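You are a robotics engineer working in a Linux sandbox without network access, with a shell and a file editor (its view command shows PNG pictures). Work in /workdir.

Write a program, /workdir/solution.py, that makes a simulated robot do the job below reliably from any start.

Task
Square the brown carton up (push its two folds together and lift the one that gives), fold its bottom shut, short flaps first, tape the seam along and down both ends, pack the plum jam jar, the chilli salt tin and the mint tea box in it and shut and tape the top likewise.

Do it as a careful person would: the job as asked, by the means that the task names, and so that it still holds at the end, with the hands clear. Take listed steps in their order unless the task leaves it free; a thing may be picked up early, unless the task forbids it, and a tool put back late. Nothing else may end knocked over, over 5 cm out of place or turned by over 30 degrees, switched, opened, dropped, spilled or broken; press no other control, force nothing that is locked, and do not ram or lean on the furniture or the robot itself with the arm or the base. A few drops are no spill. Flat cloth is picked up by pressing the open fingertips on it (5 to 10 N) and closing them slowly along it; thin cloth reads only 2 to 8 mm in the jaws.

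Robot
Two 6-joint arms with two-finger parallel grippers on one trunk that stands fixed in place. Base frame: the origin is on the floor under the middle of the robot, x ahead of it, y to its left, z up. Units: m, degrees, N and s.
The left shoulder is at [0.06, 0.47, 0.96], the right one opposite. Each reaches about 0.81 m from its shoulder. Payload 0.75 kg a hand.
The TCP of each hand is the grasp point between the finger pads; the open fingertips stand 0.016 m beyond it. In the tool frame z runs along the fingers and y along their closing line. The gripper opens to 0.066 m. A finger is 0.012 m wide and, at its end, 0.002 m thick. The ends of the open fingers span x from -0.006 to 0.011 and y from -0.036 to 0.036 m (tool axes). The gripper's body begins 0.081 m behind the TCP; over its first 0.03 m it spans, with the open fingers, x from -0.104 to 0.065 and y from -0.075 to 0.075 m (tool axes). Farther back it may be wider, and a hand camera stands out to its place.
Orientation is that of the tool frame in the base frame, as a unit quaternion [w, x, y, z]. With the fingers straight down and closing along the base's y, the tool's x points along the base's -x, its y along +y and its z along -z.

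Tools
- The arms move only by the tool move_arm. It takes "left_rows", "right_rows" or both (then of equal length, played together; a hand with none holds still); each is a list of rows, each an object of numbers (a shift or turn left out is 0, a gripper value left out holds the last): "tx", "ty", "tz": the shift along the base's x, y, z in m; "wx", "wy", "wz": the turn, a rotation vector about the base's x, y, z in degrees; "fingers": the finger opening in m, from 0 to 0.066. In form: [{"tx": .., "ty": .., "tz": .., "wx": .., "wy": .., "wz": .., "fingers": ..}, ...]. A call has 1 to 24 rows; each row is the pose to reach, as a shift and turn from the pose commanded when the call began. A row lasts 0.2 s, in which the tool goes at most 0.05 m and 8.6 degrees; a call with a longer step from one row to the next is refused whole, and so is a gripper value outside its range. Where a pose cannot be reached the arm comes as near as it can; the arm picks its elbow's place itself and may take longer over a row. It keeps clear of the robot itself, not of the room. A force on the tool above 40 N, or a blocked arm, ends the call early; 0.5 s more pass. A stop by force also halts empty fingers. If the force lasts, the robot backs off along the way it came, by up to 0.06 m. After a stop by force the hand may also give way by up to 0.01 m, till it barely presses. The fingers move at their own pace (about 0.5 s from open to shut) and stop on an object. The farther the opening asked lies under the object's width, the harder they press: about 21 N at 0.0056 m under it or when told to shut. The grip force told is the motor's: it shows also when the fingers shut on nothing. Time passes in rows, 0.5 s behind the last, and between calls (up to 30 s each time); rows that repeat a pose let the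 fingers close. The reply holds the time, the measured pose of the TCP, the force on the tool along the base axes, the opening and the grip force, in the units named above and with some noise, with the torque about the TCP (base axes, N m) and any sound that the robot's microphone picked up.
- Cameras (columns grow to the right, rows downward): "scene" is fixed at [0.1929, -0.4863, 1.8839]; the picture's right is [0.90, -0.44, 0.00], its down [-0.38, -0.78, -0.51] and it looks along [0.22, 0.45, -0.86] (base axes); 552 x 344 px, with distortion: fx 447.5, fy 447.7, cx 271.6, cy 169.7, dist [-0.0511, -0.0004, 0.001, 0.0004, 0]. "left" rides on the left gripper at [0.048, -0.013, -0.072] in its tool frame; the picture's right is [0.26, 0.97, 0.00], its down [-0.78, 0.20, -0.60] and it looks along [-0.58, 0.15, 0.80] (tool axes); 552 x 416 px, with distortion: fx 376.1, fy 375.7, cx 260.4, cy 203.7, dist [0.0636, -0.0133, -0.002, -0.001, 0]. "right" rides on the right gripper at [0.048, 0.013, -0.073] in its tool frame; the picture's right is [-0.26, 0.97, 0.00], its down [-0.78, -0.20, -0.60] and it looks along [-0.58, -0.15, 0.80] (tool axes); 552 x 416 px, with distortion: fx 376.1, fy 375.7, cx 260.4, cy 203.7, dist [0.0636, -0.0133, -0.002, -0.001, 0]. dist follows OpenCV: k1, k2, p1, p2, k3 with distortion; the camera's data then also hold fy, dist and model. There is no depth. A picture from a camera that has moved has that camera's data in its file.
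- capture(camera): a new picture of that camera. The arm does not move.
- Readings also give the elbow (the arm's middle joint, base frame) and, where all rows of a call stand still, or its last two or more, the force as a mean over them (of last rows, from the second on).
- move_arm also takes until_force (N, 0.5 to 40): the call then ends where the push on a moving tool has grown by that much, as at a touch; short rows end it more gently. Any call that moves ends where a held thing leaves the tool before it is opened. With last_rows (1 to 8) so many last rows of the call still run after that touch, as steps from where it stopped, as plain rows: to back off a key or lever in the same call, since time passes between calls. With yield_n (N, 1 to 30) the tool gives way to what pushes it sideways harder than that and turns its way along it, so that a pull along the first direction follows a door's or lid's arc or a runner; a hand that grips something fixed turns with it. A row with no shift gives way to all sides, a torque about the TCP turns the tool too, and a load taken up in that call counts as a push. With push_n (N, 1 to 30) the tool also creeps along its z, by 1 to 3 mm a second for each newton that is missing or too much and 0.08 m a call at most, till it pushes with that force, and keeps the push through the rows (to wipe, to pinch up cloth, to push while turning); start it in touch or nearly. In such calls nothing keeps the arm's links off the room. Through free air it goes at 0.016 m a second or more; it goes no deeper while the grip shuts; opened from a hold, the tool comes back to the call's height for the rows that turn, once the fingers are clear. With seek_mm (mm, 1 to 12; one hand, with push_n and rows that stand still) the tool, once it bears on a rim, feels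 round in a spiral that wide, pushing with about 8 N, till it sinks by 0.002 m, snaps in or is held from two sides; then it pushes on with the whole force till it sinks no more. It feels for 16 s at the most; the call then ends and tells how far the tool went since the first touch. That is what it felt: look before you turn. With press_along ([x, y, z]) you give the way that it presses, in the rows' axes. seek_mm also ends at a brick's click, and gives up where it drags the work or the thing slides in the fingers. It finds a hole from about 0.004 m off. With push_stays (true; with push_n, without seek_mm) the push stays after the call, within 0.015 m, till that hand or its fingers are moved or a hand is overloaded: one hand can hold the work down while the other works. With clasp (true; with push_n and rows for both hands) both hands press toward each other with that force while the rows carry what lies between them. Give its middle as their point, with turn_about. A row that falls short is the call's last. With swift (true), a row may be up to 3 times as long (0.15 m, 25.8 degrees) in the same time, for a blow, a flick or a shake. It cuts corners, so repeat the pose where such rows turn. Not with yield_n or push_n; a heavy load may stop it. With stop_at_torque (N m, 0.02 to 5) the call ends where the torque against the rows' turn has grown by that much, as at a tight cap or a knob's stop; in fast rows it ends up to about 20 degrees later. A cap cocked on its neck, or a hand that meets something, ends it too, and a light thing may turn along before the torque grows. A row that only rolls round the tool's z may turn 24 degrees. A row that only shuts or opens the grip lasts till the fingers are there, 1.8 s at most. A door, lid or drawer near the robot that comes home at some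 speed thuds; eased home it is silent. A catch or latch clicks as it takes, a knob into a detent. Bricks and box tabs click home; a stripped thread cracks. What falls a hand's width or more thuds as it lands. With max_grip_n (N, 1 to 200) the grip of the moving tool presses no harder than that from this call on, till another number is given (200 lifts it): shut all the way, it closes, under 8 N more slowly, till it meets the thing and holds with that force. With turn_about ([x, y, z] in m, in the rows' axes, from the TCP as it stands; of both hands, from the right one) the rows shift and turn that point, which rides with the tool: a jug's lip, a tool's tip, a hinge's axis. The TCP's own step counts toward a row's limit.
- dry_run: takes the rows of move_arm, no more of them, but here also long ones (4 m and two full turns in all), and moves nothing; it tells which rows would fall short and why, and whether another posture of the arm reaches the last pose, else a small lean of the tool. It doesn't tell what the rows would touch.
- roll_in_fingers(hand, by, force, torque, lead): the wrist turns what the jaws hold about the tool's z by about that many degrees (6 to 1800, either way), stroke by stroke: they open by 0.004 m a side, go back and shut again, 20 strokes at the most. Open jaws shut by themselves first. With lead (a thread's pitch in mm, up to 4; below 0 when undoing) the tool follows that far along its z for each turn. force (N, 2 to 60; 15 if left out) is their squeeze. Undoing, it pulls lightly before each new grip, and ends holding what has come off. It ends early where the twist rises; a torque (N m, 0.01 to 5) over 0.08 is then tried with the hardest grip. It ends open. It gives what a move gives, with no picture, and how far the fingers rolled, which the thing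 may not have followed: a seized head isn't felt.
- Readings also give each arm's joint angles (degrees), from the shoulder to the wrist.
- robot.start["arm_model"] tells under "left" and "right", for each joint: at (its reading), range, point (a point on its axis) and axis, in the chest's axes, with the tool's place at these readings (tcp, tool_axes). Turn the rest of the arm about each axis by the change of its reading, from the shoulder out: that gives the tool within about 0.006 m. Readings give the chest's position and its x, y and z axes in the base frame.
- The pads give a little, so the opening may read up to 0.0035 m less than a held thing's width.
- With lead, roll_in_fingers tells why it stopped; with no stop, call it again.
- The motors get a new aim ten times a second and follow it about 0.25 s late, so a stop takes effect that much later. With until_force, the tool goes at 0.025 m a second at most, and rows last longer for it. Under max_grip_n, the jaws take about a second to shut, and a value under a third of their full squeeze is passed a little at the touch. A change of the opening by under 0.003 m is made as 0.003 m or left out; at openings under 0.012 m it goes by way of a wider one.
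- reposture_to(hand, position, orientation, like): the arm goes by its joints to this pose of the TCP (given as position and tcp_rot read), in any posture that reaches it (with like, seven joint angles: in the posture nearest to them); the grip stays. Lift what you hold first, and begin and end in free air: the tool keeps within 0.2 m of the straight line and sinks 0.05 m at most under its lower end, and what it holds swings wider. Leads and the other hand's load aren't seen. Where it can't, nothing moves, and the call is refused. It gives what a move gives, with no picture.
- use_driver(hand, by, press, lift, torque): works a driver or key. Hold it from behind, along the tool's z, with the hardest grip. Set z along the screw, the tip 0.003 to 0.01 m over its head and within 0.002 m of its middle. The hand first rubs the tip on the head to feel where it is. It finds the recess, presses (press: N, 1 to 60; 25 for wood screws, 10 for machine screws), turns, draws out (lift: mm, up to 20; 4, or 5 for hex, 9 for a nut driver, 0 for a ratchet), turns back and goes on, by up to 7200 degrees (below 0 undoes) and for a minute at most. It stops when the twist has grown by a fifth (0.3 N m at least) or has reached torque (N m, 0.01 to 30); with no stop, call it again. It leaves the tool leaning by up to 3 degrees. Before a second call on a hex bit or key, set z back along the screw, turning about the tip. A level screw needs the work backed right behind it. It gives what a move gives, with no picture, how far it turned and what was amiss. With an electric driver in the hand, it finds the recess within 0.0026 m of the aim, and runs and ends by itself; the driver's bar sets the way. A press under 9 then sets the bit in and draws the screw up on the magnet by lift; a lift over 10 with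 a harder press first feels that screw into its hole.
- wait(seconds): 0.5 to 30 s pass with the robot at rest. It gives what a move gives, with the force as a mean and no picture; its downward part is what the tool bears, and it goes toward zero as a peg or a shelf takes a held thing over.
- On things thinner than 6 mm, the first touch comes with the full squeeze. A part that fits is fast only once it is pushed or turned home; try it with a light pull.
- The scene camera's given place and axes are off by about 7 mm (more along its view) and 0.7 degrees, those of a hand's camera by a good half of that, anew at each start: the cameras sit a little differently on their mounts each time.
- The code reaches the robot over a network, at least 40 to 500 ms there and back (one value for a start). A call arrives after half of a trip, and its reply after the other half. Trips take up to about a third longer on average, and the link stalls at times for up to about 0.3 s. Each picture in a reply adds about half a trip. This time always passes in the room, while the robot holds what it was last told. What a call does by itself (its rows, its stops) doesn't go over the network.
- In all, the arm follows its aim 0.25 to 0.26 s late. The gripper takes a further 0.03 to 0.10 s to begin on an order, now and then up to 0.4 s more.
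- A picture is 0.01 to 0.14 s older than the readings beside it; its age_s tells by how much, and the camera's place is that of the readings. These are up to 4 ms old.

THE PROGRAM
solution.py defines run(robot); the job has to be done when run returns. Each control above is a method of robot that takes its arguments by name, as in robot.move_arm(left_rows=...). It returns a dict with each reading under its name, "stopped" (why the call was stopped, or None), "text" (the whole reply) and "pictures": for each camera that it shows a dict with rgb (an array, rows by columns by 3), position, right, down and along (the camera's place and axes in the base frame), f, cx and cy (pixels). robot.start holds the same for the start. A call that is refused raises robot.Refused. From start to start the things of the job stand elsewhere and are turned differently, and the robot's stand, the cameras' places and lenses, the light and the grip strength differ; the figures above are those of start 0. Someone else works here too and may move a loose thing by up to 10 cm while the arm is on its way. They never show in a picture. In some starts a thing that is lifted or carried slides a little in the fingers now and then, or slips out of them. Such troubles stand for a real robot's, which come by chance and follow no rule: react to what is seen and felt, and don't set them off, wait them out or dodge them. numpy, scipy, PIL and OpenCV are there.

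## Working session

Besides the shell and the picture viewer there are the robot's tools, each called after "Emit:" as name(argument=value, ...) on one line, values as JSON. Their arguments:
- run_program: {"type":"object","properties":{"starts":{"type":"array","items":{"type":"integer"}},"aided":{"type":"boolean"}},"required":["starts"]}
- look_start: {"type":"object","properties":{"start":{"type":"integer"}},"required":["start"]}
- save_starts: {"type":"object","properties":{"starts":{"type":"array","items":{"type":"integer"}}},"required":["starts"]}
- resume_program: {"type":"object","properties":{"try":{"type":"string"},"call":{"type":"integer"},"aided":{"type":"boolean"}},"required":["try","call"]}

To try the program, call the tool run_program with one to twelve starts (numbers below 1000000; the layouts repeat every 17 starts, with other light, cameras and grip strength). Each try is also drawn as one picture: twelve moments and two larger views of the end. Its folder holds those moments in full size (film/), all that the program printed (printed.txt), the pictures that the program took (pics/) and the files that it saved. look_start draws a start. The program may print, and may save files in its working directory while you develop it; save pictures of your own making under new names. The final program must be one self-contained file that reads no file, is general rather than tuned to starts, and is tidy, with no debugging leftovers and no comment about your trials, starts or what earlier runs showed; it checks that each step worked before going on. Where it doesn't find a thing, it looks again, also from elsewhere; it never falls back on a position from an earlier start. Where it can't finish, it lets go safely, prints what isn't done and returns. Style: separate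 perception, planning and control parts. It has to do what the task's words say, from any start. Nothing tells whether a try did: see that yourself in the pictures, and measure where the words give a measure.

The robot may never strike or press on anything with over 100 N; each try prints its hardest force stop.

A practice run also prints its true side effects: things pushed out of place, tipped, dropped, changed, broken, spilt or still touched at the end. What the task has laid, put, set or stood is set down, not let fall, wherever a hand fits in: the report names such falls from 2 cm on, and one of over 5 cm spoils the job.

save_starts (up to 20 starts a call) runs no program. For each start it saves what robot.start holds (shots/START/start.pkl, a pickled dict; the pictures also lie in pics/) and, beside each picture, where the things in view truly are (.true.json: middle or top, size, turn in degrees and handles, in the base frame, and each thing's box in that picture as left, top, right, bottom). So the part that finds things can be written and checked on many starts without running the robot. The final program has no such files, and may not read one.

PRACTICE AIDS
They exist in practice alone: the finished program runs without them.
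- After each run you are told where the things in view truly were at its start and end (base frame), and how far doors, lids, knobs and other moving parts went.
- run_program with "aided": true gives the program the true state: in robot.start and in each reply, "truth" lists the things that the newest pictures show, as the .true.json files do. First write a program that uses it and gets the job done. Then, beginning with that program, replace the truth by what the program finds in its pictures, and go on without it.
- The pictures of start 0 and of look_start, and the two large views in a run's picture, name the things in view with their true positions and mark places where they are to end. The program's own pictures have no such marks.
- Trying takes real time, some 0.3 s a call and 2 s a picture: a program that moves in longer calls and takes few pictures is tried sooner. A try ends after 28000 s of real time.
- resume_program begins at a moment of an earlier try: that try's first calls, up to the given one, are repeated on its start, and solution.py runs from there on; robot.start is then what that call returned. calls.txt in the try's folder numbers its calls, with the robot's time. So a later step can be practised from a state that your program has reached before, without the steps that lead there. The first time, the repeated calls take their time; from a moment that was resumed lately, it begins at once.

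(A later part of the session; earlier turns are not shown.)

```bash
cd /workdir; sed -n 310,340p src/f_job.py; cat src/e_control.py
```

```text
        self.cartons = [replace(carton, upper=(90, 90, 50, 50), play=(0, 0, 48, 48))]
        for angle in np.linspace(start, 60, 5)[1:]:
            arms.follow([both(lambda hand: folding_long(carton, hand, angle))], speed=0.012,
                        push=both(lambda hand: flap_push(carton, hand, angle)))
        arms.follow([{LEFT: folding_long(carton, LEFT, left, radius=0.055), RIGHT: folding_long(carton, RIGHT, right)}
                     for left, right in ((75, 64), (90, 68))],
                    speed=0.008, push={LEFT: -10 * Z, RIGHT: flap_push(carton, RIGHT, 68)})
        self.lay_bar(carton)

    def shut_top(self):
        """The right hand holds the short flaps down till the inner long flap covers them."""
        arms = self.arms
        straddle = max(self.carton.upper[2:]) < 25
        if straddle:
            self.tuck_short_top()
        carton = self.carton
        start = min(carton.upper[INNER], 40)
        self.travel({LEFT: shifted(self.long_hover(carton, LEFT), 0.03 * Z)})
        arms.move(LEFT, self.long_hover(carton, LEFT))
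        arms.settle(LEFT)
        arms.move(LEFT, *(folding_long(carton, LEFT, angle, radius=np.interp(angle, [30, 60], [0.06, 0.04]))
                          for angle in np.linspace(start, 75, 9)), speed=0.012, push=-2 * Z)
        self.cartons = [replace(carton, upper=(90, 90, 50, carton.upper[OUTER]), play=(0, 0, 48, 48))]
        if straddle:
            arms.shift({RIGHT: carton.axes @ vec(0.012, -0.004, 0.04)}, speed=0.012)
            arms.move(RIGHT, shifted(arms.goal(RIGHT), carton.axes @ vec(0.04, -0.04, 0.075))._replace(opening=0.0))
        arms.move(LEFT, *(folding_long(carton, LEFT, angle, radius=0.052) for angle in (80, 90)), speed=0.012, push=-7 * Z)
        self.travel({RIGHT: shifted(self.long_hover(carton, RIGHT), 0.05 * Z)})
        arms.move(RIGHT, self.long_hover(carton, RIGHT))
        arms.settle(RIGHT)
        for angle in np.linspace(min(carton.upper[OUTER], 40), 68, 5)[1:]:


# ======================================================================================
# Control
# ======================================================================================

FRICTION = vec(0.2, 0.7, 0.4, 0.2, 0.14, 0.33)      # degrees by which each joint trails its aim
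STIFFNESS = vec(100, 265, 227, 25, 50, 12)          # N m for a radian


def sag(hand, q):
    """How far the arm's own weight turns each joint, with the opposite sign."""
    _, R, joints, axes = chain(hand, q)
    upper, fore, tool = rz(-SIDE[hand] * q[0]) @ ry(q[1]), unit(joints[3] - joints[2]), R[:, 2]
    levers = np.array([0 * Z, 1.13 * upper[:, 2] + 0.12 * upper[:, 0] + 0.52 * fore + 0.2 * tool,
                       0.53 * fore + 0.1 * tool, 0.64 * tool - 0.06 * R[:, 0], 0.33 * tool - 0.04 * R[:, 0], 0 * Z])
    return (axes * np.cross(levers, Z)).sum(1)


@dataclass
class Arm:
    """What an arm was last told, and what is known of its errors and its load."""
    hand: str
    goal: np.ndarray                    # true joint angles aimed at
    opening: float
    offsets: np.ndarray                 # true less read joint angles
    way: np.ndarray                     # the way each joint last moved, from -1 to 1
    bias: np.ndarray                    # correction learnt in this posture
    base: np.ndarray                    # true less modelled place of the whole arm
    push: np.ndarray                    # force that it is meant to exert
    load: Load = NO_LOAD
    sent: Pose = None                   # pose last commanded
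    sure: bool = False                  # whether that pose is known exactly

    def command(self):
        """Pose to command so that the soft arm comes to rest at its goal and exerts its push."""
        q, R, weight = self.goal, forward(self.hand, self.goal).R, self.load.weight * Z
        moment = np.cross(R @ self.load.centre, weight) + np.cross(R @ self.load.contact, self.push)
        give = np.degrees(jacobian(self.hand, q).T @ np.r_[weight + self.push, moment] / STIFFNESS)
        return forward(self.hand, q - self.offsets + sag(self.hand, q) + FRICTION * self.way + self.bias + give)


class Arms:
    """Moves both arms by true poses."""

    def __init__(self, robot):
        self.robot, self.reply, self.heard = robot, robot.start, ""
        self.arm = {hand: Arm(hand, self.read(hand), OPEN, *np.zeros((3, 6)), *np.zeros((2, 3))) for hand in SIDE}
        for arm in self.arm.values():
            arm.sent = arm.command()

    def read(self, hand):
        return np.delete(self.reply[hand + "_joint angles"], 2)

    def joints(self, hand):
        return self.read(hand) + self.arm[hand].offsets

    def width(self, hand):
        return self.reply[hand + "_gripper_width"]

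    def force(self, hand):
        return vec(*self.reply[hand + "_contact_force"])

    def pose(self, hand):
        return shifted(forward(hand, self.joints(hand), self.width(hand)), self.arm[hand].base)

    def goal(self, hand):
        return shifted(forward(hand, self.arm[hand].goal, self.arm[hand].opening), self.arm[hand].base)

    def lack(self, hand):
        """From where a hand is to where it is meant to be."""
        return self.goal(hand).p - self.pose(hand).p

    def parts(self, hand):
        arm = self.arm[hand]
        return [part + arm.base for part in arm_parts(hand, self.joints(hand), self.width(hand), arm.load.parts)]

    def set_errors(self, hand, offsets, base):
        arm = self.arm[hand]
        arm.goal, arm.offsets, arm.base = arm.goal + offsets - arm.offsets, offsets, base

    def carry(self, hand, load):
        self.arm[hand].load = load

    def note(self, reply):
        self.reply = reply
        self.heard += "".join(line for line in reply["text"].split("\n") if line.startswith("heard"))

    def wait(self, seconds):
        self.note(self.robot.wait(seconds=seconds))

    def play(self, rows, push=None, **options):
        """Sends rows of (joint angles, opening), split where a row would be too long. A push builds up gently."""
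        orders = []
        state = {hand: replace(self.arm[hand]) for hand in rows[0]}
        changes = {hand: (push or {}).get(hand, 0 * Z) - arm.push for hand, arm in state.items()}
        ramp = 1 + int(max(map(np.linalg.norm, changes.values())) / 3)
        for number, row in enumerate(rows + rows[-1:] * (ramp - len(rows))):
            before, state = state, {hand: replace(arm) for hand, arm in state.items()}
            for hand, arm in state.items():
                q, arm.opening = row[hand]
                arm.way, arm.goal = np.clip(arm.way + (q - arm.goal) / 0.15, -1, 1), q
                arm.push = arm.push + changes[hand] / ramp * (number < ramp)
                arm.sent = arm.command()
            count = 1 + int(max(max(np.linalg.norm(arm.sent.p - before[hand].sent.p) / 0.048,
                                    np.linalg.norm(to_rotvec(arm.sent.R @ before[hand].sent.R.T)) / 8.3)
                                for hand, arm in state.items()))
            orders += [{hand: replace(arm, sent=between(before[hand].sent, arm.sent, index / count))
                        for hand, arm in state.items()} for index in range(1, count + 1)]
        for first in range(0, len(orders), 21):
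            self.send(orders[first:first + 21], options)

    def send(self, orders, options):
        keys = ("tx", "ty", "tz", "wx", "wy", "wz", "fingers")
        rows = {}
        for hand in orders[0]:
            origin = self.arm[hand].sent
            rows[hand + "_rows"] = [
                dict(zip(keys, map(float, (*arm.sent.p - origin.p, *to_rotvec(arm.sent.R @ origin.R.T), arm.opening))))
                for arm in (order[hand] for order in orders)]
        self.note(self.robot.move_arm(**rows, **options))
        self.arm.update(orders[-1])
        if self.reply["stopped"] or "out of reach" in self.reply["text"]:
            for hand in orders[0]:
                arm = self.arm[hand]
                arm.goal, arm.push, arm.sure = self.joints(hand), 0 * Z, False
                arm.sent = arm.command()
            raise Trouble(f"a move was cut short: {self.reply['stopped'] or 'out of reach'}")

    def follow(self, steps, speed=0.035, turn=7, push=None, **options):
        """Takes the hands through steps of poses, at so many metres and degrees a row."""
        start = {hand: self.arm[hand].goal for hand in steps[0]}
        steps = [{hand: shifted(pose, -self.arm[hand].base) for hand, pose in step.items()} for step in steps]
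        self.play(sample_motion(start, steps, speed, turn), push, **options)

    def move(self, hand, *poses, push=None, **options):
        self.follow([{hand: pose} for pose in poses], push=None if push is None else {hand: push}, **options)

    def shift(self, shifts, **options):
        self.follow([{hand: shifted(self.goal(hand), shift) for hand, shift in shifts.items()}], **options)

    def grip(self, hands, opening, **options):
        self.play([{hand: (self.arm[hand].goal, opening) for hand in hands}], **options)

    def settle(self, *hands):
        """Works off what the joints lack of their aim. For free air only."""
        for _ in range(3):
            late = [hand for hand in hands if np.linalg.norm(self.lack(hand)) > 0.0015]
            if not late:
                return
            for hand in late:
                arm = self.arm[hand]
                lack = arm.goal - self.joints(hand)
                lack[np.abs(lack) < 0.06] = 0
                arm.way = np.where(lack, np.sign(lack), arm.way)
                arm.bias = np.clip(arm.bias + 0.8 * lack, -0.8, 0.8)
            self.play([{hand: (self.arm[hand].goal, self.arm[hand].opening) for hand in late}])

    def reposture(self, hand, q):
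        """Goes to joint angles by an absolute command, after which the commanded pose is known again."""
        arm = replace(self.arm[hand], goal=q, way=np.sign(q - self.arm[hand].goal), bias=np.zeros(6), push=0 * Z)
        sent = arm.command()
        x, y, z, w = map(float, Rotation.from_matrix(sent.R).as_quat())
        self.note(self.robot.reposture_to(hand=hand, position=sent.p.tolist(), orientation=[w, x, y, z],
                                          like=np.insert(q, 2, 0).tolist()))
        self.arm[hand] = replace(arm, sent=sent, sure=not self.reply["stopped"])
        if self.reply["stopped"]:
            raise Trouble(f"a move was cut short: {self.reply['stopped']}")

    def posture(self, hand, pose, flipped=False):
        return postures(hand, reachable(hand, shifted(pose, -self.arm[hand].base)))[flipped]

    def travel(self, targets, boxes):
        """Takes each hand round the boxes to a pose or to joint angles."""
        ends = {hand: self.posture(hand, end) if isinstance(end, Pose) else end for hand, end in targets.items()}
        bodies = {hand: Body(arm.goal, getattr(targets.get(hand), "opening", arm.opening), arm.load)
                  for hand, arm in self.arm.items()}
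        for rows in plan_travel(bodies, ends, ROOM + boxes):
            for hand in rows[0]:
                self.arm[hand].bias = np.zeros(6)
            self.play(rows)
```

```bash
cd /workdir; cat src/d_planning.py src/d_planning2.py
```

```text
# ======================================================================================
# Planning
# ======================================================================================

REACH = 0.598                                   # of the wrist from the shoulder, short of a straight arm
PARKED = vec(-45, -20, 112, 0, 88, -20)         # clear of the scene camera's view of the table
ASIDE = vec(0, -20, 112, 0, 88, 0)              # clear of its view of the carton
CLUTTER = Box(vec(0.5, 0, 0.78), np.eye(3), vec(0.3, 0.6, 0.04))      # whatever lies about at first
LEAFLET = Box(vec(0.773, 0.03, 0.843), ry(25), vec(0.1, 0.26, 0.16))     # where it may stand, leaning back
WORK = Carton(vec(0.385, 0.018, MIDDLE_HEIGHT["bottom up"]), -40, "bottom up")
GUN_REST = Gun(vec(0.56, 0.42, GUN_HEIGHT), 8)

Load = namedtuple("Load", "weight centre contact parts")        # in tool axes
NO_LOAD = Load(0.0, 0 * Z, TIP * Z, ())
Body = namedtuple("Body", "q opening load")


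def reachable(hand, pose):
    """The pose, leant towards the shoulder about the fingertips as far as the reach demands."""
    tip = pose.p + TIP * pose.R[:, 2]
    axis = unit(np.cross(pose.R[:, 2], tip - shoulder(hand)))
    for lean in np.arange(0, 25, 0.5):
        leant = at_tip(tip, from_rotvec(axis * lean) @ pose.R, pose.opening)
        if np.linalg.norm(leant.p - HAND * leant.R[:, 2] - shoulder(hand)) <= REACH:
            return leant
    raise OutOfReach(f"the {hand} arm cannot reach {np.round(pose.p, 3)}")


def sample_motion(start, steps, speed, turn):
    """Rows of (joint angles, opening) for each hand, in straight lines through steps of poses."""
    rows, q = [], dict(start)
    origin = {hand: forward(hand, q[hand]) for hand in q}
    for step in steps:
        count = 1 + int(max(max(np.linalg.norm(pose.p - origin[hand].p) / speed,
                                np.linalg.norm(to_rotvec(pose.R @ origin[hand].R.T)) / turn)
                            for hand, pose in step.items()) - 1e-6)
        for index in range(1, count + 1):
            for hand, pose in step.items():
                q[hand] = nearest_posture(hand, reachable(hand, between(origin[hand], pose, index / count)), q[hand])
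                if joint_margin(q[hand]) < 0:
                    raise OutOfReach(f"a joint of the {hand} arm would meet its limit")
            rows.append({hand: (q[hand], pose.opening) for hand, pose in step.items()})
        origin.update(step)
    return rows


def joint_line(hand, start, end):
    """Joint angles from start to end, in steps that the tool can make in a row."""
    way = [forward(hand, start + (end - start) * share).p for share in np.linspace(0, 1, 9)]
    turn = np.linalg.norm(np.abs(end - start) @ [[1, 0, 0], [0, 1, 0], [0, 1, 0], [0, 0, 1], [0, 1, 0], [0, 0, 1]])
    count = 1 + int(max(np.linalg.norm(np.diff(way, axis=0), axis=1).max() * 8 / 0.042, turn / 8))
    return [start + (end - start) * index / count for index in range(1, count + 1)]


def clearance(parts, boxes, other=None):
    """Least distance of an arm's parts from boxes and from a tree of the other arm's points."""
    points = np.concatenate(parts)
    least = min(box_distance(points, box).min() for box in boxes)
    return least if other is None else min(least, other.query(points, distance_upper_bound=0.06)[0].min() - 0.012)


def body_points(hand, body):
    return np.concatenate(arm_parts(hand, body.q, body.opening, body.load.parts))


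def find_route(hand, body, end, boxes, other):
    """Joint angles that lead an arm to an end, clear of the boxes and of the other arm; None if there are none."""
    @cache
    def room(*q):
        return clearance([body_points(hand, body._replace(q=q))], boxes, other)

    def ways_out(q):
        pose, ways = forward(hand, q), [[q]]
        for shift in (0.05 * Z, 0.11 * Z, 0.18 * Z, vec(-0.045, 0, 0.09), -0.07 * pose.R[:, 2]):
            try:
                rows = sample_motion({hand: q}, [{hand: shifted(pose, shift)}], 0.03, 7)
                ways.append([q] + [row[hand][0] for row in rows])
            except OutOfReach:
                pass
        ways += [way + joint_line(hand, way[-1], way[-1] - vec(0, lift, 0, 0, 0, 0))
                 for way in (ways[0], ways[-1]) for lift in (15, 32)]
        need = min(0.015, room(*q) - 0.003)
        return [way for way in ways if all(room(*angles) >= need for angles in way[1:])], need

    if joint_margin(end) < 0 or room(*end) < -0.006:
        return None
    (outs, need_out), (ins, need_in) = ways_out(body.q), ways_out(end)
    options = [(out, joint_line(hand, out[-1], back[-1]), back) for out in outs for back in ins]
    options += [(out, joint_line(hand, out[-1], ASIDE) + joint_line(hand, ASIDE, back[-1]), back)
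                for out in outs for back in ins]
    options.sort(key=lambda option: sum(map(len, option)))
    for wanted, (out, middle, back) in product((0.02, 0.011), options):
        growth = 0.004 * np.arange(len(middle))
        needs = np.minimum(wanted, np.minimum(need_out + growth, need_in + growth[::-1]))
        if all(room(*q) >= need for q, need in zip(middle, needs)):
            return out[1:] + middle + back[-2::-1]
    return None


def plan_travel(bodies, ends, boxes):
    """Lists of rows that take the arms to their ends: together where they keep apart, else one after the other."""
    def apart(row):
        left, right = (body_points(hand, bodies[hand]._replace(q=row[hand][0])) for hand in SIDE)
        return cKDTree(left).query(right, distance_upper_bound=0.025)[0].min() > 0.025

    for order in permutations(ends):
        now, routes = dict(bodies), {}
        for hand in order:
            other = RIGHT if hand == LEFT else LEFT
            route = find_route(hand, now[hand], ends[hand], boxes, cKDTree(body_points(other, now[other])))
            if route is None:
                break
            routes[hand] = [(q, now[hand].opening) for q in route]
            now[hand] = now[hand]._replace(q=ends[hand])
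        else:
            rows = [{hand: route[min(index, len(route) - 1)] for hand, route in routes.items()}
                    for index in range(max(map(len, routes.values())))]
            if len(routes) == 1 or all(map(apart, rows)):
                return [rows]
            return [[{hand: row} for row in route] for hand, route in routes.items()]
    raise OutOfReach(f"no free way for the {' and the '.join(ends)} arm")


def looking(hand, target, R, distance):
    """Pose whose camera sees a point between the open fingers."""
    side = SIDE[hand]
    return Pose(target - R @ (vec(0.048, -0.013 * side, -0.072) + distance * unit((-0.62, 0.13 * side, 0.78))), R, OPEN)


def calibration_postures(hand, flat, count=7):
    """Postures as unlike each other as can be from which a hand's camera sees the flat carton, in a short round."""
    options = []
    for sway, pitch, roll, distance in product(range(-45, 46, 15), range(-50, 21, 14), range(-120, 121, 30),
                                               (0.27, 0.35)):
        R = rz(heading(flat.centre - shoulder(hand))) @ rx(sway) @ ry(pitch) @ rz(roll) @ DOWN
        pose = looking(hand, flat.point(0, 0.015, 0), R, distance)
        if pose.p[2] - flat.centre[2] < 0.7 * distance - 0.045:
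            continue
        if np.linalg.norm(pose.p - HAND * R[:, 2] - shoulder(hand)) < REACH - 0.01:
            q = postures(hand, pose)[0]
            if (abs(q[3]) < 75 and 25 < q[4] < 112 and abs(q[5]) < 100
                    and clearance(arm_parts(hand, q, OPEN), ROOM + [LEAFLET]) > 0.04):
                options.append(q)
    if len(options) < count:
        raise Trouble(f"the {hand} hand cannot get a good view of the carton")
    options = np.array(options)
    scaled = options / vec(25, 25, 35, 45, 30, 70)
    chosen = [np.linalg.norm(scaled - scaled.mean(0), axis=1).argmax()]
    while len(chosen) < count:
        chosen.append(np.linalg.norm(scaled[:, None] - scaled[chosen], axis=2).min(1).argmax())
    return min(permutations(options[chosen]),
               key=lambda order: np.abs(np.diff([ASIDE, *order, ASIDE], axis=0)).max(1).sum())


def both(value_of):
    return {hand: value_of(hand) for hand in SIDE}


def raised(step, height):
    return {hand: shifted(pose, height * Z) for hand, pose in step.items()}


def overlooking(hand, target):
    """A pose from which a hand's camera sees what lies round a point."""
    return reachable(hand, looking(hand, target, rz(heading(target - shoulder(hand))) @ ry(-5) @ DOWN, 0.33))


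# ---- Squaring the carton up ----

def opened(flat, angle):
    """The carton that the flat one becomes when its near fold is lifted by that angle."""
    return Carton(flat.point(0, 0.075 - HALF_SHORT * cosd(angle), 0.002 + HALF_SHORT * sind(angle)), flat.yaw,
                  "lying", 90 - angle)


def drag_stroke(flat, place):
    """Poses of the flat carton in a stroke that takes it to its place, or as near as the hands can turn it."""
    turn = wrap(place.yaw - flat.yaw)
    end = place.centre - np.interp(abs(turn), [46, 60], [0, 0.07]) * X
    return [Flat(flat.centre + (end - flat.centre) * share, flat.yaw + np.clip(turn, -46, 46) * share)
            for share in np.linspace(0, 1, 7)]


def dragging(stroke):
    """Both hands' fingertips on the flat carton along a stroke."""
    middle = (stroke[0].yaw + stroke[-1].yaw) / 2
    return [both(lambda hand: at_tip(flat.point(*rz(-middle) @ Y * 0.1 * SIDE[hand]) + 0.011 * Z,
                                     rx(-8 * SIDE[hand]) @ DOWN)) for flat in stroke]


def squaring_place(flat, gun, things):
    """Where the flat carton has room to be squared, and whether the gun would be in its way."""
    least = max(thing.centre[1] for thing in things) + 0.31
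    gun_points = np.concatenate(GUN_PARTS) @ gun.axes.T + gun.centre
    most = min(0.07, gun_points[:, 1].min() - 0.26)
    place = Flat(vec(0.47, max(least, min(most, flat.centre[1])), TABLE), 0)
    first = drag_stroke(flat, place)
    boxes = [box for pose in (*first[1:], *drag_stroke(first[-1], place), opened(place, 135)) for box in pose.boxes()]
    return place, clearance([gun_points], boxes) < 0.012


def pinning(flat, short, height):
    """Left fingertips so far short of the upper layer's edge, beneath which the lower layer stands out a little."""
    return at_tip(flat.point(-0.1195 - short, 0.085, height), flat.axes @ ry(-45) @ frame(-Z, Y))


def hooking(flat, angle):
    """Right hand with its lower finger under the near fold, which it has lifted by that angle."""
    tilt = np.interp(angle, [45, 100], [18, 45])
    fold = vec(-0.04, -0.03, 0.007) + rx(-angle) @ vec(0, -0.152, 0) - 0.002 * sind(angle) * Y
    under = rx(min(tilt - 5, 90 - angle)) @ Z * np.interp(angle, [30, 80], [0.0105, 0.02])
    return at_tip(flat.point(*(fold - under)), flat.axes @ rx(tilt) @ DOWN, 0.05, -1)


def hook_push(flat, angle):
    """Force that pushes the two folds together and keeps the finger under the near one."""
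    return flat.axes @ vec(-0.3, 1, -0.6 * min(angle / 60, 1)) * np.interp(angle, [8, 30, 60], [5, 3, 2])


# ---- Standing it up and turning it over ----

def pinching(carton, tipped, opening, back=0.0):
    """Both hands at the short bottom flaps of a carton that is tipped so far from lying towards bottom up."""
    def pose(hand):
        R = carton.axes @ ry(tipped - 62) @ DOWN
        return Pose(carton.point(*ry(tipped) @ vec(-0.1095, HALF_LONG * SIDE[hand], 0)) - back * R[:, 2], R, opening)

    return both(pose)


def pinching_from_above(carton, opening):
    return {hand: pose._replace(R=carton.axes @ ry(-10 * SIDE[hand]) @ DOWN)
            for hand, pose in pinching(carton, 90, opening).items()}


def moved_to(carton, place, share, height):
    """The carton so far on its way to a place, with its middle at that height."""
    centre = carton.centre + (place.centre - carton.centre) * share
    return replace(carton, centre=vec(*centre[:2], height), yaw=carton.yaw + wrap(place.yaw - carton.yaw) * share)


def standing_up(carton):
    """Steps that lift the lying carton, tip it and set it down bottom up, and the carton as it then stands."""
    lifted = replace(carton, centre=vec(0.45, min(carton.centre[1], 0.04), 0.885))
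    stood = Carton(vec(0.345, 0, MIDDLE_HEIGHT["bottom up"]), 0, "bottom up", carton.shear)
    steps = [pinching(replace(carton, centre=carton.centre + 0.03 * Z), 0, 0.0)]
    steps += [pinching(moved_to(lifted, stood, share, 0.885 + 0.007 * sind(180 * share)), 90 * share, 0.0)
              for share in np.linspace(0, 1, 10)]
    return steps, stood


def spinning(carton):
    """Steps that carry the standing carton by its flaps to the work place."""
    low = MIDDLE_HEIGHT["bottom up"] - 0.001
    way = [(share, low + 0.011) for share in np.linspace(0, 1, 7)] + [(1, low)]
    return [pinching_from_above(moved_to(carton, WORK, *point), 0.0) for point in way]


def clasping(middle, yaw, turned, slope, gap):
    """The hands on the end walls: the open left one turns the carton, the right one's tips are the pivot."""
    axes, up = rz(yaw), ry(-turned) @ Z
    fingers = -(cosd(slope) * Y + sind(slope) * up)
    left = axes @ frame(fingers, np.cross(fingers, ry(-turned) @ X))
    right = axes @ frame(cosd(48) * Y - sind(48) * ry(-20) @ Z, ry(-20) @ Z) @ rz(-90)
    return {LEFT: at_tip(middle + axes @ Y * (0.109 + gap + 0.004 * abs(sind(slope))), left, OPEN),
            RIGHT: at_tip(middle - axes @ Y * (0.111 + gap), right)}


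def turning_over(carton):
    """(middle, yaw, turned, slope) at each stage of turning the clasped carton over and setting it down."""
    here, there, end = carton.centre * (1, 1, 0), vec(0.365, 0.03, 0), WORK.centre * (1, 1, 0)
    stages = [(here + 0.85 * Z, carton.yaw, 0, 30), (here + 0.862 * Z, carton.yaw, 0, 28), (there + 0.875 * Z, -28, 0, 10)]
    stages += [(there + height * Z, -28, turned, slope) for turned, slope, height in (
        (20, 5, 0.895), (45, 0, 0.9), (70, 0, 0.9), (90, 0, 0.9), (112, 0, 0.895), (135, 0, 0.89), (160, -3, 0.88),
        (180, -6, 0.85))]
    return stages + [(end + 0.825 * Z, WORK.yaw, 180, -17), (end + 0.805 * Z, WORK.yaw, 180, -22)]


# ---- Folding flaps ----

SHORT_FLAP, LONG_FLAP = {LEFT: FAR, RIGHT: NEAR}, {LEFT: INNER, RIGHT: OUTER}


def overfolding(carton, angle, off=0.002):
    """Both hands on the short flaps of the empty carton, which they can fold far past level."""
    radius, lean = np.interp(angle, [110, 150], [0.05, 0.035]), np.interp(angle, [0, 90, 120, 170], [25, 18, 14, 0])
    return both(lambda hand: at_tip(carton.flap_point(SHORT_FLAP[hand], angle, radius, off, 0.008),
                                    carton.axes @ rx(-SIDE[hand] * lean) @ ry(-6) @ DOWN))


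def spreading(carton, walls, angle):
    """Both hands on the inner faces of two opposite flaps."""
    if walls is SHORT_FLAP:
        turns, radius, off = {LEFT: ry(-10), RIGHT: ry(0)}, 0.055, -0.004
    else:
        turns, radius, off = {LEFT: ry(-18) @ rx(-5), RIGHT: rx(20) @ ry(8)}, 0.06, -0.007
    return both(lambda hand: at_tip(carton.flap_point(walls[hand], angle, radius, off), carton.axes @ turns[hand] @ DOWN))


def tucking(carton, angle, off=0.002, radius=0.052, along=0.012):
    """Both hands on the short flaps of the full carton: the left one shut, the right one with its nearer finger."""
    return {LEFT: at_tip(carton.flap_point(FAR, angle, radius, off + 0.002, along), carton.axes @ rx(-42) @ rz(-90) @ DOWN),
            RIGHT: at_tip(carton.flap_point(NEAR, angle, radius, off, along), carton.axes @ rx(10) @ ry(3) @ DOWN, OPEN, -1)}


def straddling(carton, depth):
    """The open right hand with a finger on each short flap."""
    return at_tip(carton.point(0.026, 0.046, SHORT_CREASE - depth), carton.axes @ rx(10) @ ry(3) @ DOWN, OPEN, 1)


def folding_long(carton, hand, angle, off=0.005, radius=0.06):
    """A hand on its long flap. The two push in line at first, then part so as to pass each other at the seam."""
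    if hand == LEFT:
        turn, along = rx(-14) @ ry(-34), np.interp(angle, [60, 85], [0.006, 0.028])
    else:
        turn, along = rz(-12) @ ry(np.interp(angle, [0, 60], [35, 55])), np.interp(angle, [60, 66], [0.006, -0.012])
    return at_tip(carton.flap_point(LONG_FLAP[hand], angle, radius, off, along), carton.axes @ turn @ DOWN)


def flap_push(carton, hand, angle):
    """Force that holds a long flap at that angle."""
    return carton.axes @ vec(SIDE[hand] * cosd(angle), 0, -sind(angle)) * 0.105 * angle


def barring(carton, along=-0.012, height=0.0, across=-0.023):
    """The right fingers laid across the seam, which holds both long flaps down."""
    R = carton.axes @ rz(-12) @ ry(62) @ DOWN
    return at_tip(carton.on_top(across, along, height) + 0.003 * R[:, 0], R)


# ---- The tape gun ----

WALL = HALF_LONG + 0.002 + ROLLER               # from the carton's middle to the roller on an end wall


def gun_hover(grasp):
    return shifted(grasp, 0.11 * Z + 0.035 * unit(grasp.R[:, 0] * (1, 1, 0)))


def gun_grasp(gun):
    """The left hand round the gun's handle, askew as far as its last joint demands and leant as the deck allows."""
    for skew, lean in product(sorted(range(-24, 25, 2), key=abs), (25, 20, 15, 10, 5)):
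        grasp = Pose(gun.point(-0.199, 0.033, -0.0025), rz(gun.yaw + skew) @ ry(-lean) @ DOWN @ rz(180), 0.05)
        way = np.array([postures(LEFT, reachable(LEFT, pose))[0]
                        for pose in (grasp, gun_hover(grasp), shifted(grasp, 0.2 * Z))])
        if (np.abs(way[:, 5]).max() < 168 and np.ptp(way[:, 5]) < 90
                and clearance(arm_parts(LEFT, way[0], grasp.opening), ROOM[1:]) > 0.012):
            return grasp
    raise OutOfReach("the left hand cannot take the tape gun")


def gun_load(hold, weight=4.0):
    return Load(weight, vec(0.05, 0, 0.06), hold.roller, [hold.roller + part @ hold.axes.T for part in GUN_PARTS])


def rolling(hold, carton, along, height, lean, across=0.0):
    """Left hand with the roller so far along the seam and above the top, and the gun leant ahead so far."""
    R = carton.axes @ rx(-lean) @ np.column_stack([-Z, -Y, -X]) @ hold.axes.T
    return Pose(carton.on_top(across, along, height) - R @ hold.roller, R, 0.0)


def inspecting(hand, carton):
    """A pose from which a hand's camera sees its end wall of the shut carton, and the top."""
    side = SIDE[hand]
    R = carton.axes @ (rz(-55) if hand == LEFT else rz(90)) @ ry(-10) @ DOWN
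    return reachable(hand, looking(hand, carton.point(0, side * 0.09, 0.03), R, 0.24))


# ---- Packing ----

Slot = namedtuple("Slot", "along floor tilt")
SLOTS = (Slot(-0.062, 0.748, -3), Slot(0.002, 0.7445, 12), Slot(0.066, 0.748, 25))
GRIP_DEPTH = 0.01                               # of the tool's centre point under a thing's top


def share_slots(things):
    """The farther off a thing stands, the more the hand leans to reach it, and the farther is its slot."""
    order = sorted(things, key=lambda thing: np.linalg.norm(thing.centre - shoulder(RIGHT)))
    return {thing.item: slot for thing, slot in zip(order, SLOTS)}


def thing_grasp(thing, tilt, others):
    """The right hand round a thing's top, turned so that the fingers miss its neighbours. Also gives that turn."""
    def pose(yaw):
        return reachable(RIGHT, Pose(thing.centre - GRIP_DEPTH * Z, rz(yaw) @ ry(-tilt) @ DOWN, OPEN))

    def merit(yaw):
        room = clearance(arm_parts(RIGHT, postures(RIGHT, pose(yaw))[0], OPEN)[:-2], ROOM[1:] + others)
        return min(room, 0.012) - abs(yaw - 10) * 1e-5

    yaw = max(wrap(thing.yaw, 90) + vec(-90, 0, 90) if thing.item.square else range(-60, 91, 15), key=merit)
    return pose(yaw), yaw


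def thing_load(thing, grasp):
    box, = thing.boxes()
    outline = box.centre + box_outline(-box.half, box.half, 0.014) @ box.axes.T
    return Load(1.0, 0.02 * Z, TIP * Z, [(outline - grasp.p) @ grasp.R])


def in_slot(carton, item, slot):
    return Standing(vec(*carton.point(0, slot.along, 0)[:2], slot.floor + item.height), carton.yaw, item)
```

```bash
cd /workdir; cat src/a_geometry.py src/b_models.py
```

```text
"""Square a flat carton up, tape its bottom, pack three things in it and tape its top.

Parts: geometry, models of the things, perception, planning, control, and the job itself.
Units are metres, degrees and newtons; places are in the robot's base frame.
"""
from collections import namedtuple
from dataclasses import dataclass, replace
from functools import cache
from itertools import permutations, product

import cv2
import numpy as np
from scipy.spatial import cKDTree
from scipy.spatial.transform import Rotation

# ======================================================================================
# Geometry
# ======================================================================================

X, Y, Z = np.eye(3)
LEFT, RIGHT = "left", "right"
SIDE = {LEFT: 1, RIGHT: -1}
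DOWN = np.diag([-1.0, 1.0, -1.0])       # fingers down, closing along the base's y
TIP = 0.016                             # fingertips beyond the tool's centre point
OPEN = 0.066                            # widest opening of the fingers
UPPER_ARM, FOREARM, HAND = (0.06, 0.0, 0.3), 0.3, 0.1997
JOINT_LOW = np.array([-175, -104, 2, -175, -105, -175.0])
JOINT_HIGH = np.array([175, 70, 178, 175, 126, 175.0])

Pose = namedtuple("Pose", "p R opening")
Box = namedtuple("Box", "centre axes half")


class Trouble(Exception):
    """A step did not work."""


class OutOfReach(Trouble):
    """An arm cannot take a pose."""


def vec(*values):
    return np.array(values, float)


def unit(v):
    return np.asarray(v, float) / np.linalg.norm(v)


def sind(angle):
    return np.sin(np.radians(angle))


def cosd(angle):
    return np.cos(np.radians(angle))


def wrap(angle, period=360.0):
    return (angle + period / 2) % period - period / 2


def heading(v):
    return np.degrees(np.arctan2(v[1], v[0]))


def rx(angle):
    c, s = cosd(angle), sind(angle)
    return np.array([[1, 0, 0], [0, c, -s], [0, s, c]])


def ry(angle):
    c, s = cosd(angle), sind(angle)
    return np.array([[c, 0, s], [0, 1, 0], [-s, 0, c]])


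def rz(angle):
    c, s = cosd(angle), sind(angle)
    return np.array([[c, -s, 0], [s, c, 0], [0, 0, 1]])


def from_rotvec(turn):
    return Rotation.from_rotvec(np.radians(turn)).as_matrix()


def to_rotvec(R):
    return np.degrees(Rotation.from_matrix(R).as_rotvec())


def frame(z, x):
    """Axes with the given z and with x as near to the given one as can be."""
    z = unit(z)
    x = unit(x - (x @ z) * z)
    return np.column_stack([x, np.cross(z, x), z])


def at_tip(point, R, opening=0.0, finger=0):
    """Pose with the middle of the fingertips, or the tip of finger -1 or +1, at a point."""
    return Pose(point - R @ vec(0, finger * opening / 2, TIP), R, opening)


def shifted(pose, shift):
    return pose._replace(p=pose.p + shift)


def between(a, b, share):
    turn = to_rotvec(b.R @ a.R.T)
    return Pose(a.p + (b.p - a.p) * share, from_rotvec(turn * share) @ a.R, b.opening)


def box_distance(points, box):
    """Distance of points from a box; negative inside."""
    beyond = np.abs((points - box.centre) @ box.axes) - box.half
    return np.linalg.norm(np.maximum(beyond, 0), axis=-1) + np.minimum(beyond.max(-1), 0)


def box_outline(low, high, spacing):
    """Points along the twelve edges of a box."""
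    ticks = [np.linspace(a, b, int((b - a) / spacing) + 2) for a, b in zip(low, high)]
    grid = np.array(list(product(*ticks)))
    return grid[((grid == low) | (grid == high)).sum(1) >= 2]


def shoulder(hand):
    return vec(0.06, 0.47 * SIDE[hand], 0.96)


def chain(hand, q):
    """Place and axes of the tool, and a point and the axis of each joint."""
    side = SIDE[hand]
    waist = rz(-side * q[0])
    upper = waist @ ry(q[1])
    fore = upper @ ry(q[2])
    bent = fore @ rz(-side * q[3]) @ ry(q[4])
    elbow = shoulder(hand) + upper @ UPPER_ARM
    wrist = elbow + FOREARM * fore[:, 2]
    points = np.array([shoulder(hand)] * 2 + [elbow] + [wrist] * 3)
    axes = np.array([-side * Z, waist[:, 1], waist[:, 1], -side * fore[:, 2], bent[:, 1], -side * bent[:, 2]])
    return wrist + HAND * bent[:, 2], bent @ rz(-side * q[5]), points, axes


def forward(hand, q, opening=0.0):
    return Pose(*chain(hand, q)[:2], opening)


def jacobian(hand, q):
    p, _, points, axes = chain(hand, q)
    return np.vstack([np.cross(axes, p - points).T, axes.T])


def postures(hand, pose):
    """The two sets of joint angles that give a pose, with the wrist bent either way."""
    side = SIDE[hand]
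    wrist = pose.p - HAND * pose.R[:, 2] - shoulder(hand)
    upper = np.linalg.norm(UPPER_ARM)
    cosine = (wrist @ wrist - upper ** 2 - FOREARM ** 2) / (2 * upper * FOREARM)
    if abs(cosine) > 1:
        raise OutOfReach(f"the {hand} arm cannot reach {np.round(pose.p, 3)}")
    bend, kink = np.degrees(np.arccos(cosine)), heading(vec(UPPER_ARM[2], UPPER_ARM[0]))
    lift = heading(vec(wrist[2], np.hypot(*wrist[:2]))) - heading(vec(upper + FOREARM * cosine, FOREARM * sind(bend)))
    rest = (rz(heading(wrist)) @ ry(lift + bend)).T @ pose.R
    pitch = np.degrees(np.arccos(np.clip(rest[2, 2], -1, 1)))
    twist, roll = heading(rest[:2, 2]), heading(vec(-rest[2, 0], rest[2, 1]))
    return [vec(-side * heading(wrist), lift - kink, bend + kink,
                wrap(-side * (twist + half)), sign * pitch, wrap(-side * (roll + half)))
            for sign, half in ((1, 0), (-1, 180))]


def nearest_posture(hand, pose, q):
    """Joint angles for a pose that follow on from the angles q."""
    return min((q + wrap(option - q) for option in postures(hand, pose)), key=lambda new: np.abs(new - q).sum())


def joint_margin(q):
    return min((q - JOINT_LOW).min(), (JOINT_HIGH - q).min())


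# ======================================================================================
# Models of the robot's body and of the things
# ======================================================================================

TABLE = 0.74                            # height of the table top
BOARD = 0.0035                          # thickness of the card
FLAP = 0.075                            # from a flap's crease to its free edge
HALF_LONG, HALF_SHORT = 0.107, 0.077    # from the carton's middle to its walls
LONG_CREASE, SHORT_CREASE = 0.0485, 0.0445
FLAT_TOP = 0.752                        # upper face of the flat carton
MIDDLE_HEIGHT = {"lying": 0.819, "bottom up": 0.864, "upright": 0.7905}
ROLLER = 0.0115                         # radius of the tape gun's roller
TRAY = 0.744                            # floor of the tray that the things stand on
GUN_HEIGHT = 0.769                      # middle plane of the gun as it lies on the table

# A tint is how much redder than green, and greener than blue, a thing's top is than the table.
Item = namedtuple("Item", "name half height square grip tint")
ITEMS = (Item("plum jam jar", 0.025, 0.062, False, 15.0, (-0.04, 0.18)),
         Item("chilli salt tin", 0.0255, 0.052, False, 12.0, (0.18, 0.36)),
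         Item("mint tea box", 0.026, 0.066, True, 8.0, (-0.49, 0.14)))

ROOM = [Box(vec(0.6, 0, TABLE - 0.05), np.eye(3), vec(0.6, 1.0, 0.05)),     # the table
        Box(vec(0, 0, 0.733), np.eye(3), vec(0.18, 0.6, 0.1))]              # the robot's deck


def finger_points():
    """Outline of one finger from its inner face, in tool axes."""
    return np.array([(x, y, z)
                     for z in np.arange(TIP, -0.079, -0.0078)
                     for x in np.linspace(np.interp(-z, [-TIP, 0.05], [-0.003, -0.028]),
                                          np.interp(-z, [-TIP, 0.035, 0.045], [0.006, 0.018, 0.028]), 3)
                     for y in (np.interp(-z, [-TIP, 0.05], [0, 0.005]),
                               np.interp(-z, [-TIP, 0.028, 0.045], [0.002, 0.022, 0.026]))])


FINGER = finger_points()
HAND_PARTS = [box_outline(vec(*low), vec(*high), 0.014) for low, high in (
    ((-0.020, -0.078, -0.100), (0.020, 0.078, -0.078)),     # rail
    ((0.045, -0.034, -0.094), (0.066, 0.034, -0.072)),      # camera
    ((-0.120, -0.025, -0.143), (-0.065, 0.025, -0.098)),    # outrigger
    ((-0.065, -0.020, -0.110), (0.045, 0.020, -0.090)),     # bracket
    ((-0.030, -0.032, -0.215), (0.030, 0.032, -0.100)))]    # wrist
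LINK = box_outline(vec(-0.03, -0.035, 0), vec(0.03, 0.035, 0.3), 0.03)

# The gun's axes: origin in the roller, x from the handle to the roller, y towards the roll.
GUN_ROLL = vec(-0.105, 0.06, 0)
GUN_BOXES = [Box(GUN_ROLL, np.eye(3), vec(0.048, 0.048, 0.029)),
             Box(vec(-0.23, 0.0335, 0), np.eye(3), vec(0.065, 0.012, 0.017)),
             Box(vec(-0.025, 0.008, 0), np.eye(3), vec(0.036, 0.018, 0.029))]
GUN_PARTS = [box_outline(box.centre - box.half, box.centre + box.half, 0.014) for box in GUN_BOXES]


def arm_parts(hand, q, opening, carried=()):
    """Convex sets of points that outline an arm and what it carries (given in tool axes)."""
    p, R, joints, axes = chain(hand, q)
    finger = FINGER + opening / 2 * Y
    parts = [p + part @ R.T for part in (finger, finger * (1, -1, 1), *HAND_PARTS, *carried)]
    for start, end in ((joints[2], joints[3]), (joints[1], joints[2])):
        parts.append(start + LINK @ frame(end - start, np.cross(axes[1], end - start)).T)
    return parts


@dataclass(frozen=True)
class Thing:
    """Something that lies on the table, with its place and turn."""
    centre: np.ndarray
    yaw: float

    @property
    def axes(self):
        return rz(self.yaw)

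    def point(self, *local):
        return self.centre + self.axes @ vec(*local)


@dataclass(frozen=True)
class Flat(Thing):
    """The flat carton, from the middle of its outline at table height: x along the tube, folds at y = +-0.18."""
    attitude = "flat"

    def boxes(self):
        return [Box(self.point(0, 0, 0.006), self.axes, vec(0.1235, 0.18, 0.006))]


@dataclass(frozen=True)
class Gun(Thing):
    """The tape gun on the table, from its roller."""

    def boxes(self):
        return [Box(self.point(*box.centre), self.axes, box.half) for box in GUN_BOXES]


# How the gun hangs in the left hand once it has swung down in the fingers: its roller and its axes, in tool axes.
Hold = namedtuple("Hold", "roller axes")
HANGING_AXES = (ry(-51) @ DOWN @ rz(180)).T
HANGING = Hold(HANGING_AXES @ vec(0.203, -0.0325, 0.005), HANGING_AXES)


@dataclass(frozen=True)
class Standing(Thing):
    """One of the things to pack, from the middle of its top."""
    item: Item = None

    def boxes(self):
        half = vec(self.item.half, self.item.half, self.item.height / 2)
        return [Box(self.centre - half[2] * Z, self.axes, half)]


FAR, NEAR, INNER, OUTER = range(4)      # the walls at +y, -y, -x and +x of a standing carton


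@dataclass(frozen=True)
class Carton(Thing):
    """The squared carton, from its middle. Standing, its seam runs along y; lying, its tube runs along x."""
    attitude: str = "lying"
    shear: float = 0.0                  # how far its corners are from square
    upper: tuple = (0, 0, 0, 0)         # how far each flap is folded in; when lying, those at -x
    lower: tuple = (0, 0, 0, 0)
    play: tuple = (0, 0, 0, 0)          # how far each upper flap may be from that angle
    taped: bool = False                 # whether tape may hide the upper seam

    @property
    def top(self):
        """Outer face of the shut upper flaps."""
        return self.centre[2] + LONG_CREASE + 0.002

    def on_top(self, across, along, height=0.0):
        return self.point(across, along, LONG_CREASE + 0.002 + height)

    def panels(self):
        """The four walls, the four upper flaps and the four lower flaps."""
        axes = self.axes @ ry(-90) if self.attitude == "lying" else self.axes
        across = vec(cosd(self.shear), -sind(self.shear), 0)
        walls = ((HALF_LONG * Y, across, HALF_SHORT, SHORT_CREASE), (-HALF_LONG * Y, -across, HALF_SHORT, SHORT_CREASE),
                 (-HALF_SHORT * across, Y, HALF_LONG, LONG_CREASE), (HALF_SHORT * across, -Y, HALF_LONG, LONG_CREASE))
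        boxes = []

        def add(middle, along, up, half_width, half_height):
            boxes.append(Box(self.centre + axes @ middle, axes @ np.column_stack([along, up, np.cross(along, up)]),
                             vec(half_width, half_height, BOARD / 2)))

        for middle, along, half_width, crease in walls:
            add(middle, along, Z, half_width, crease)
        for end, angles in ((Z, self.upper), (-Z, self.lower)):
            for (middle, along, half_width, crease), angle in zip(walls, angles):
                up = end * cosd(angle) + np.cross(along, Z) * sind(angle)
                add(middle + crease * end + FLAP / 2 * up, along, up, half_width - 0.005, FLAP / 2)
        return boxes

    boxes = panels

    def flap_point(self, wall, angle, radius, off=0.0, along=0.0):
        """Point by an upper flap at that angle: so far from its crease, off its outer face and along it."""
        out, reach, crease = ((Y, HALF_LONG, SHORT_CREASE), (-Y, HALF_LONG, SHORT_CREASE),
                              (-X, HALF_SHORT, LONG_CREASE), (X, HALF_SHORT, LONG_CREASE))[wall]
        return self.point(*(out * (reach - radius * sind(angle) + off * cosd(angle))
                            + Z * (crease + radius * cosd(angle) + off * sind(angle))
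                            + (X if wall in (FAR, NEAR) else Y) * along))
```

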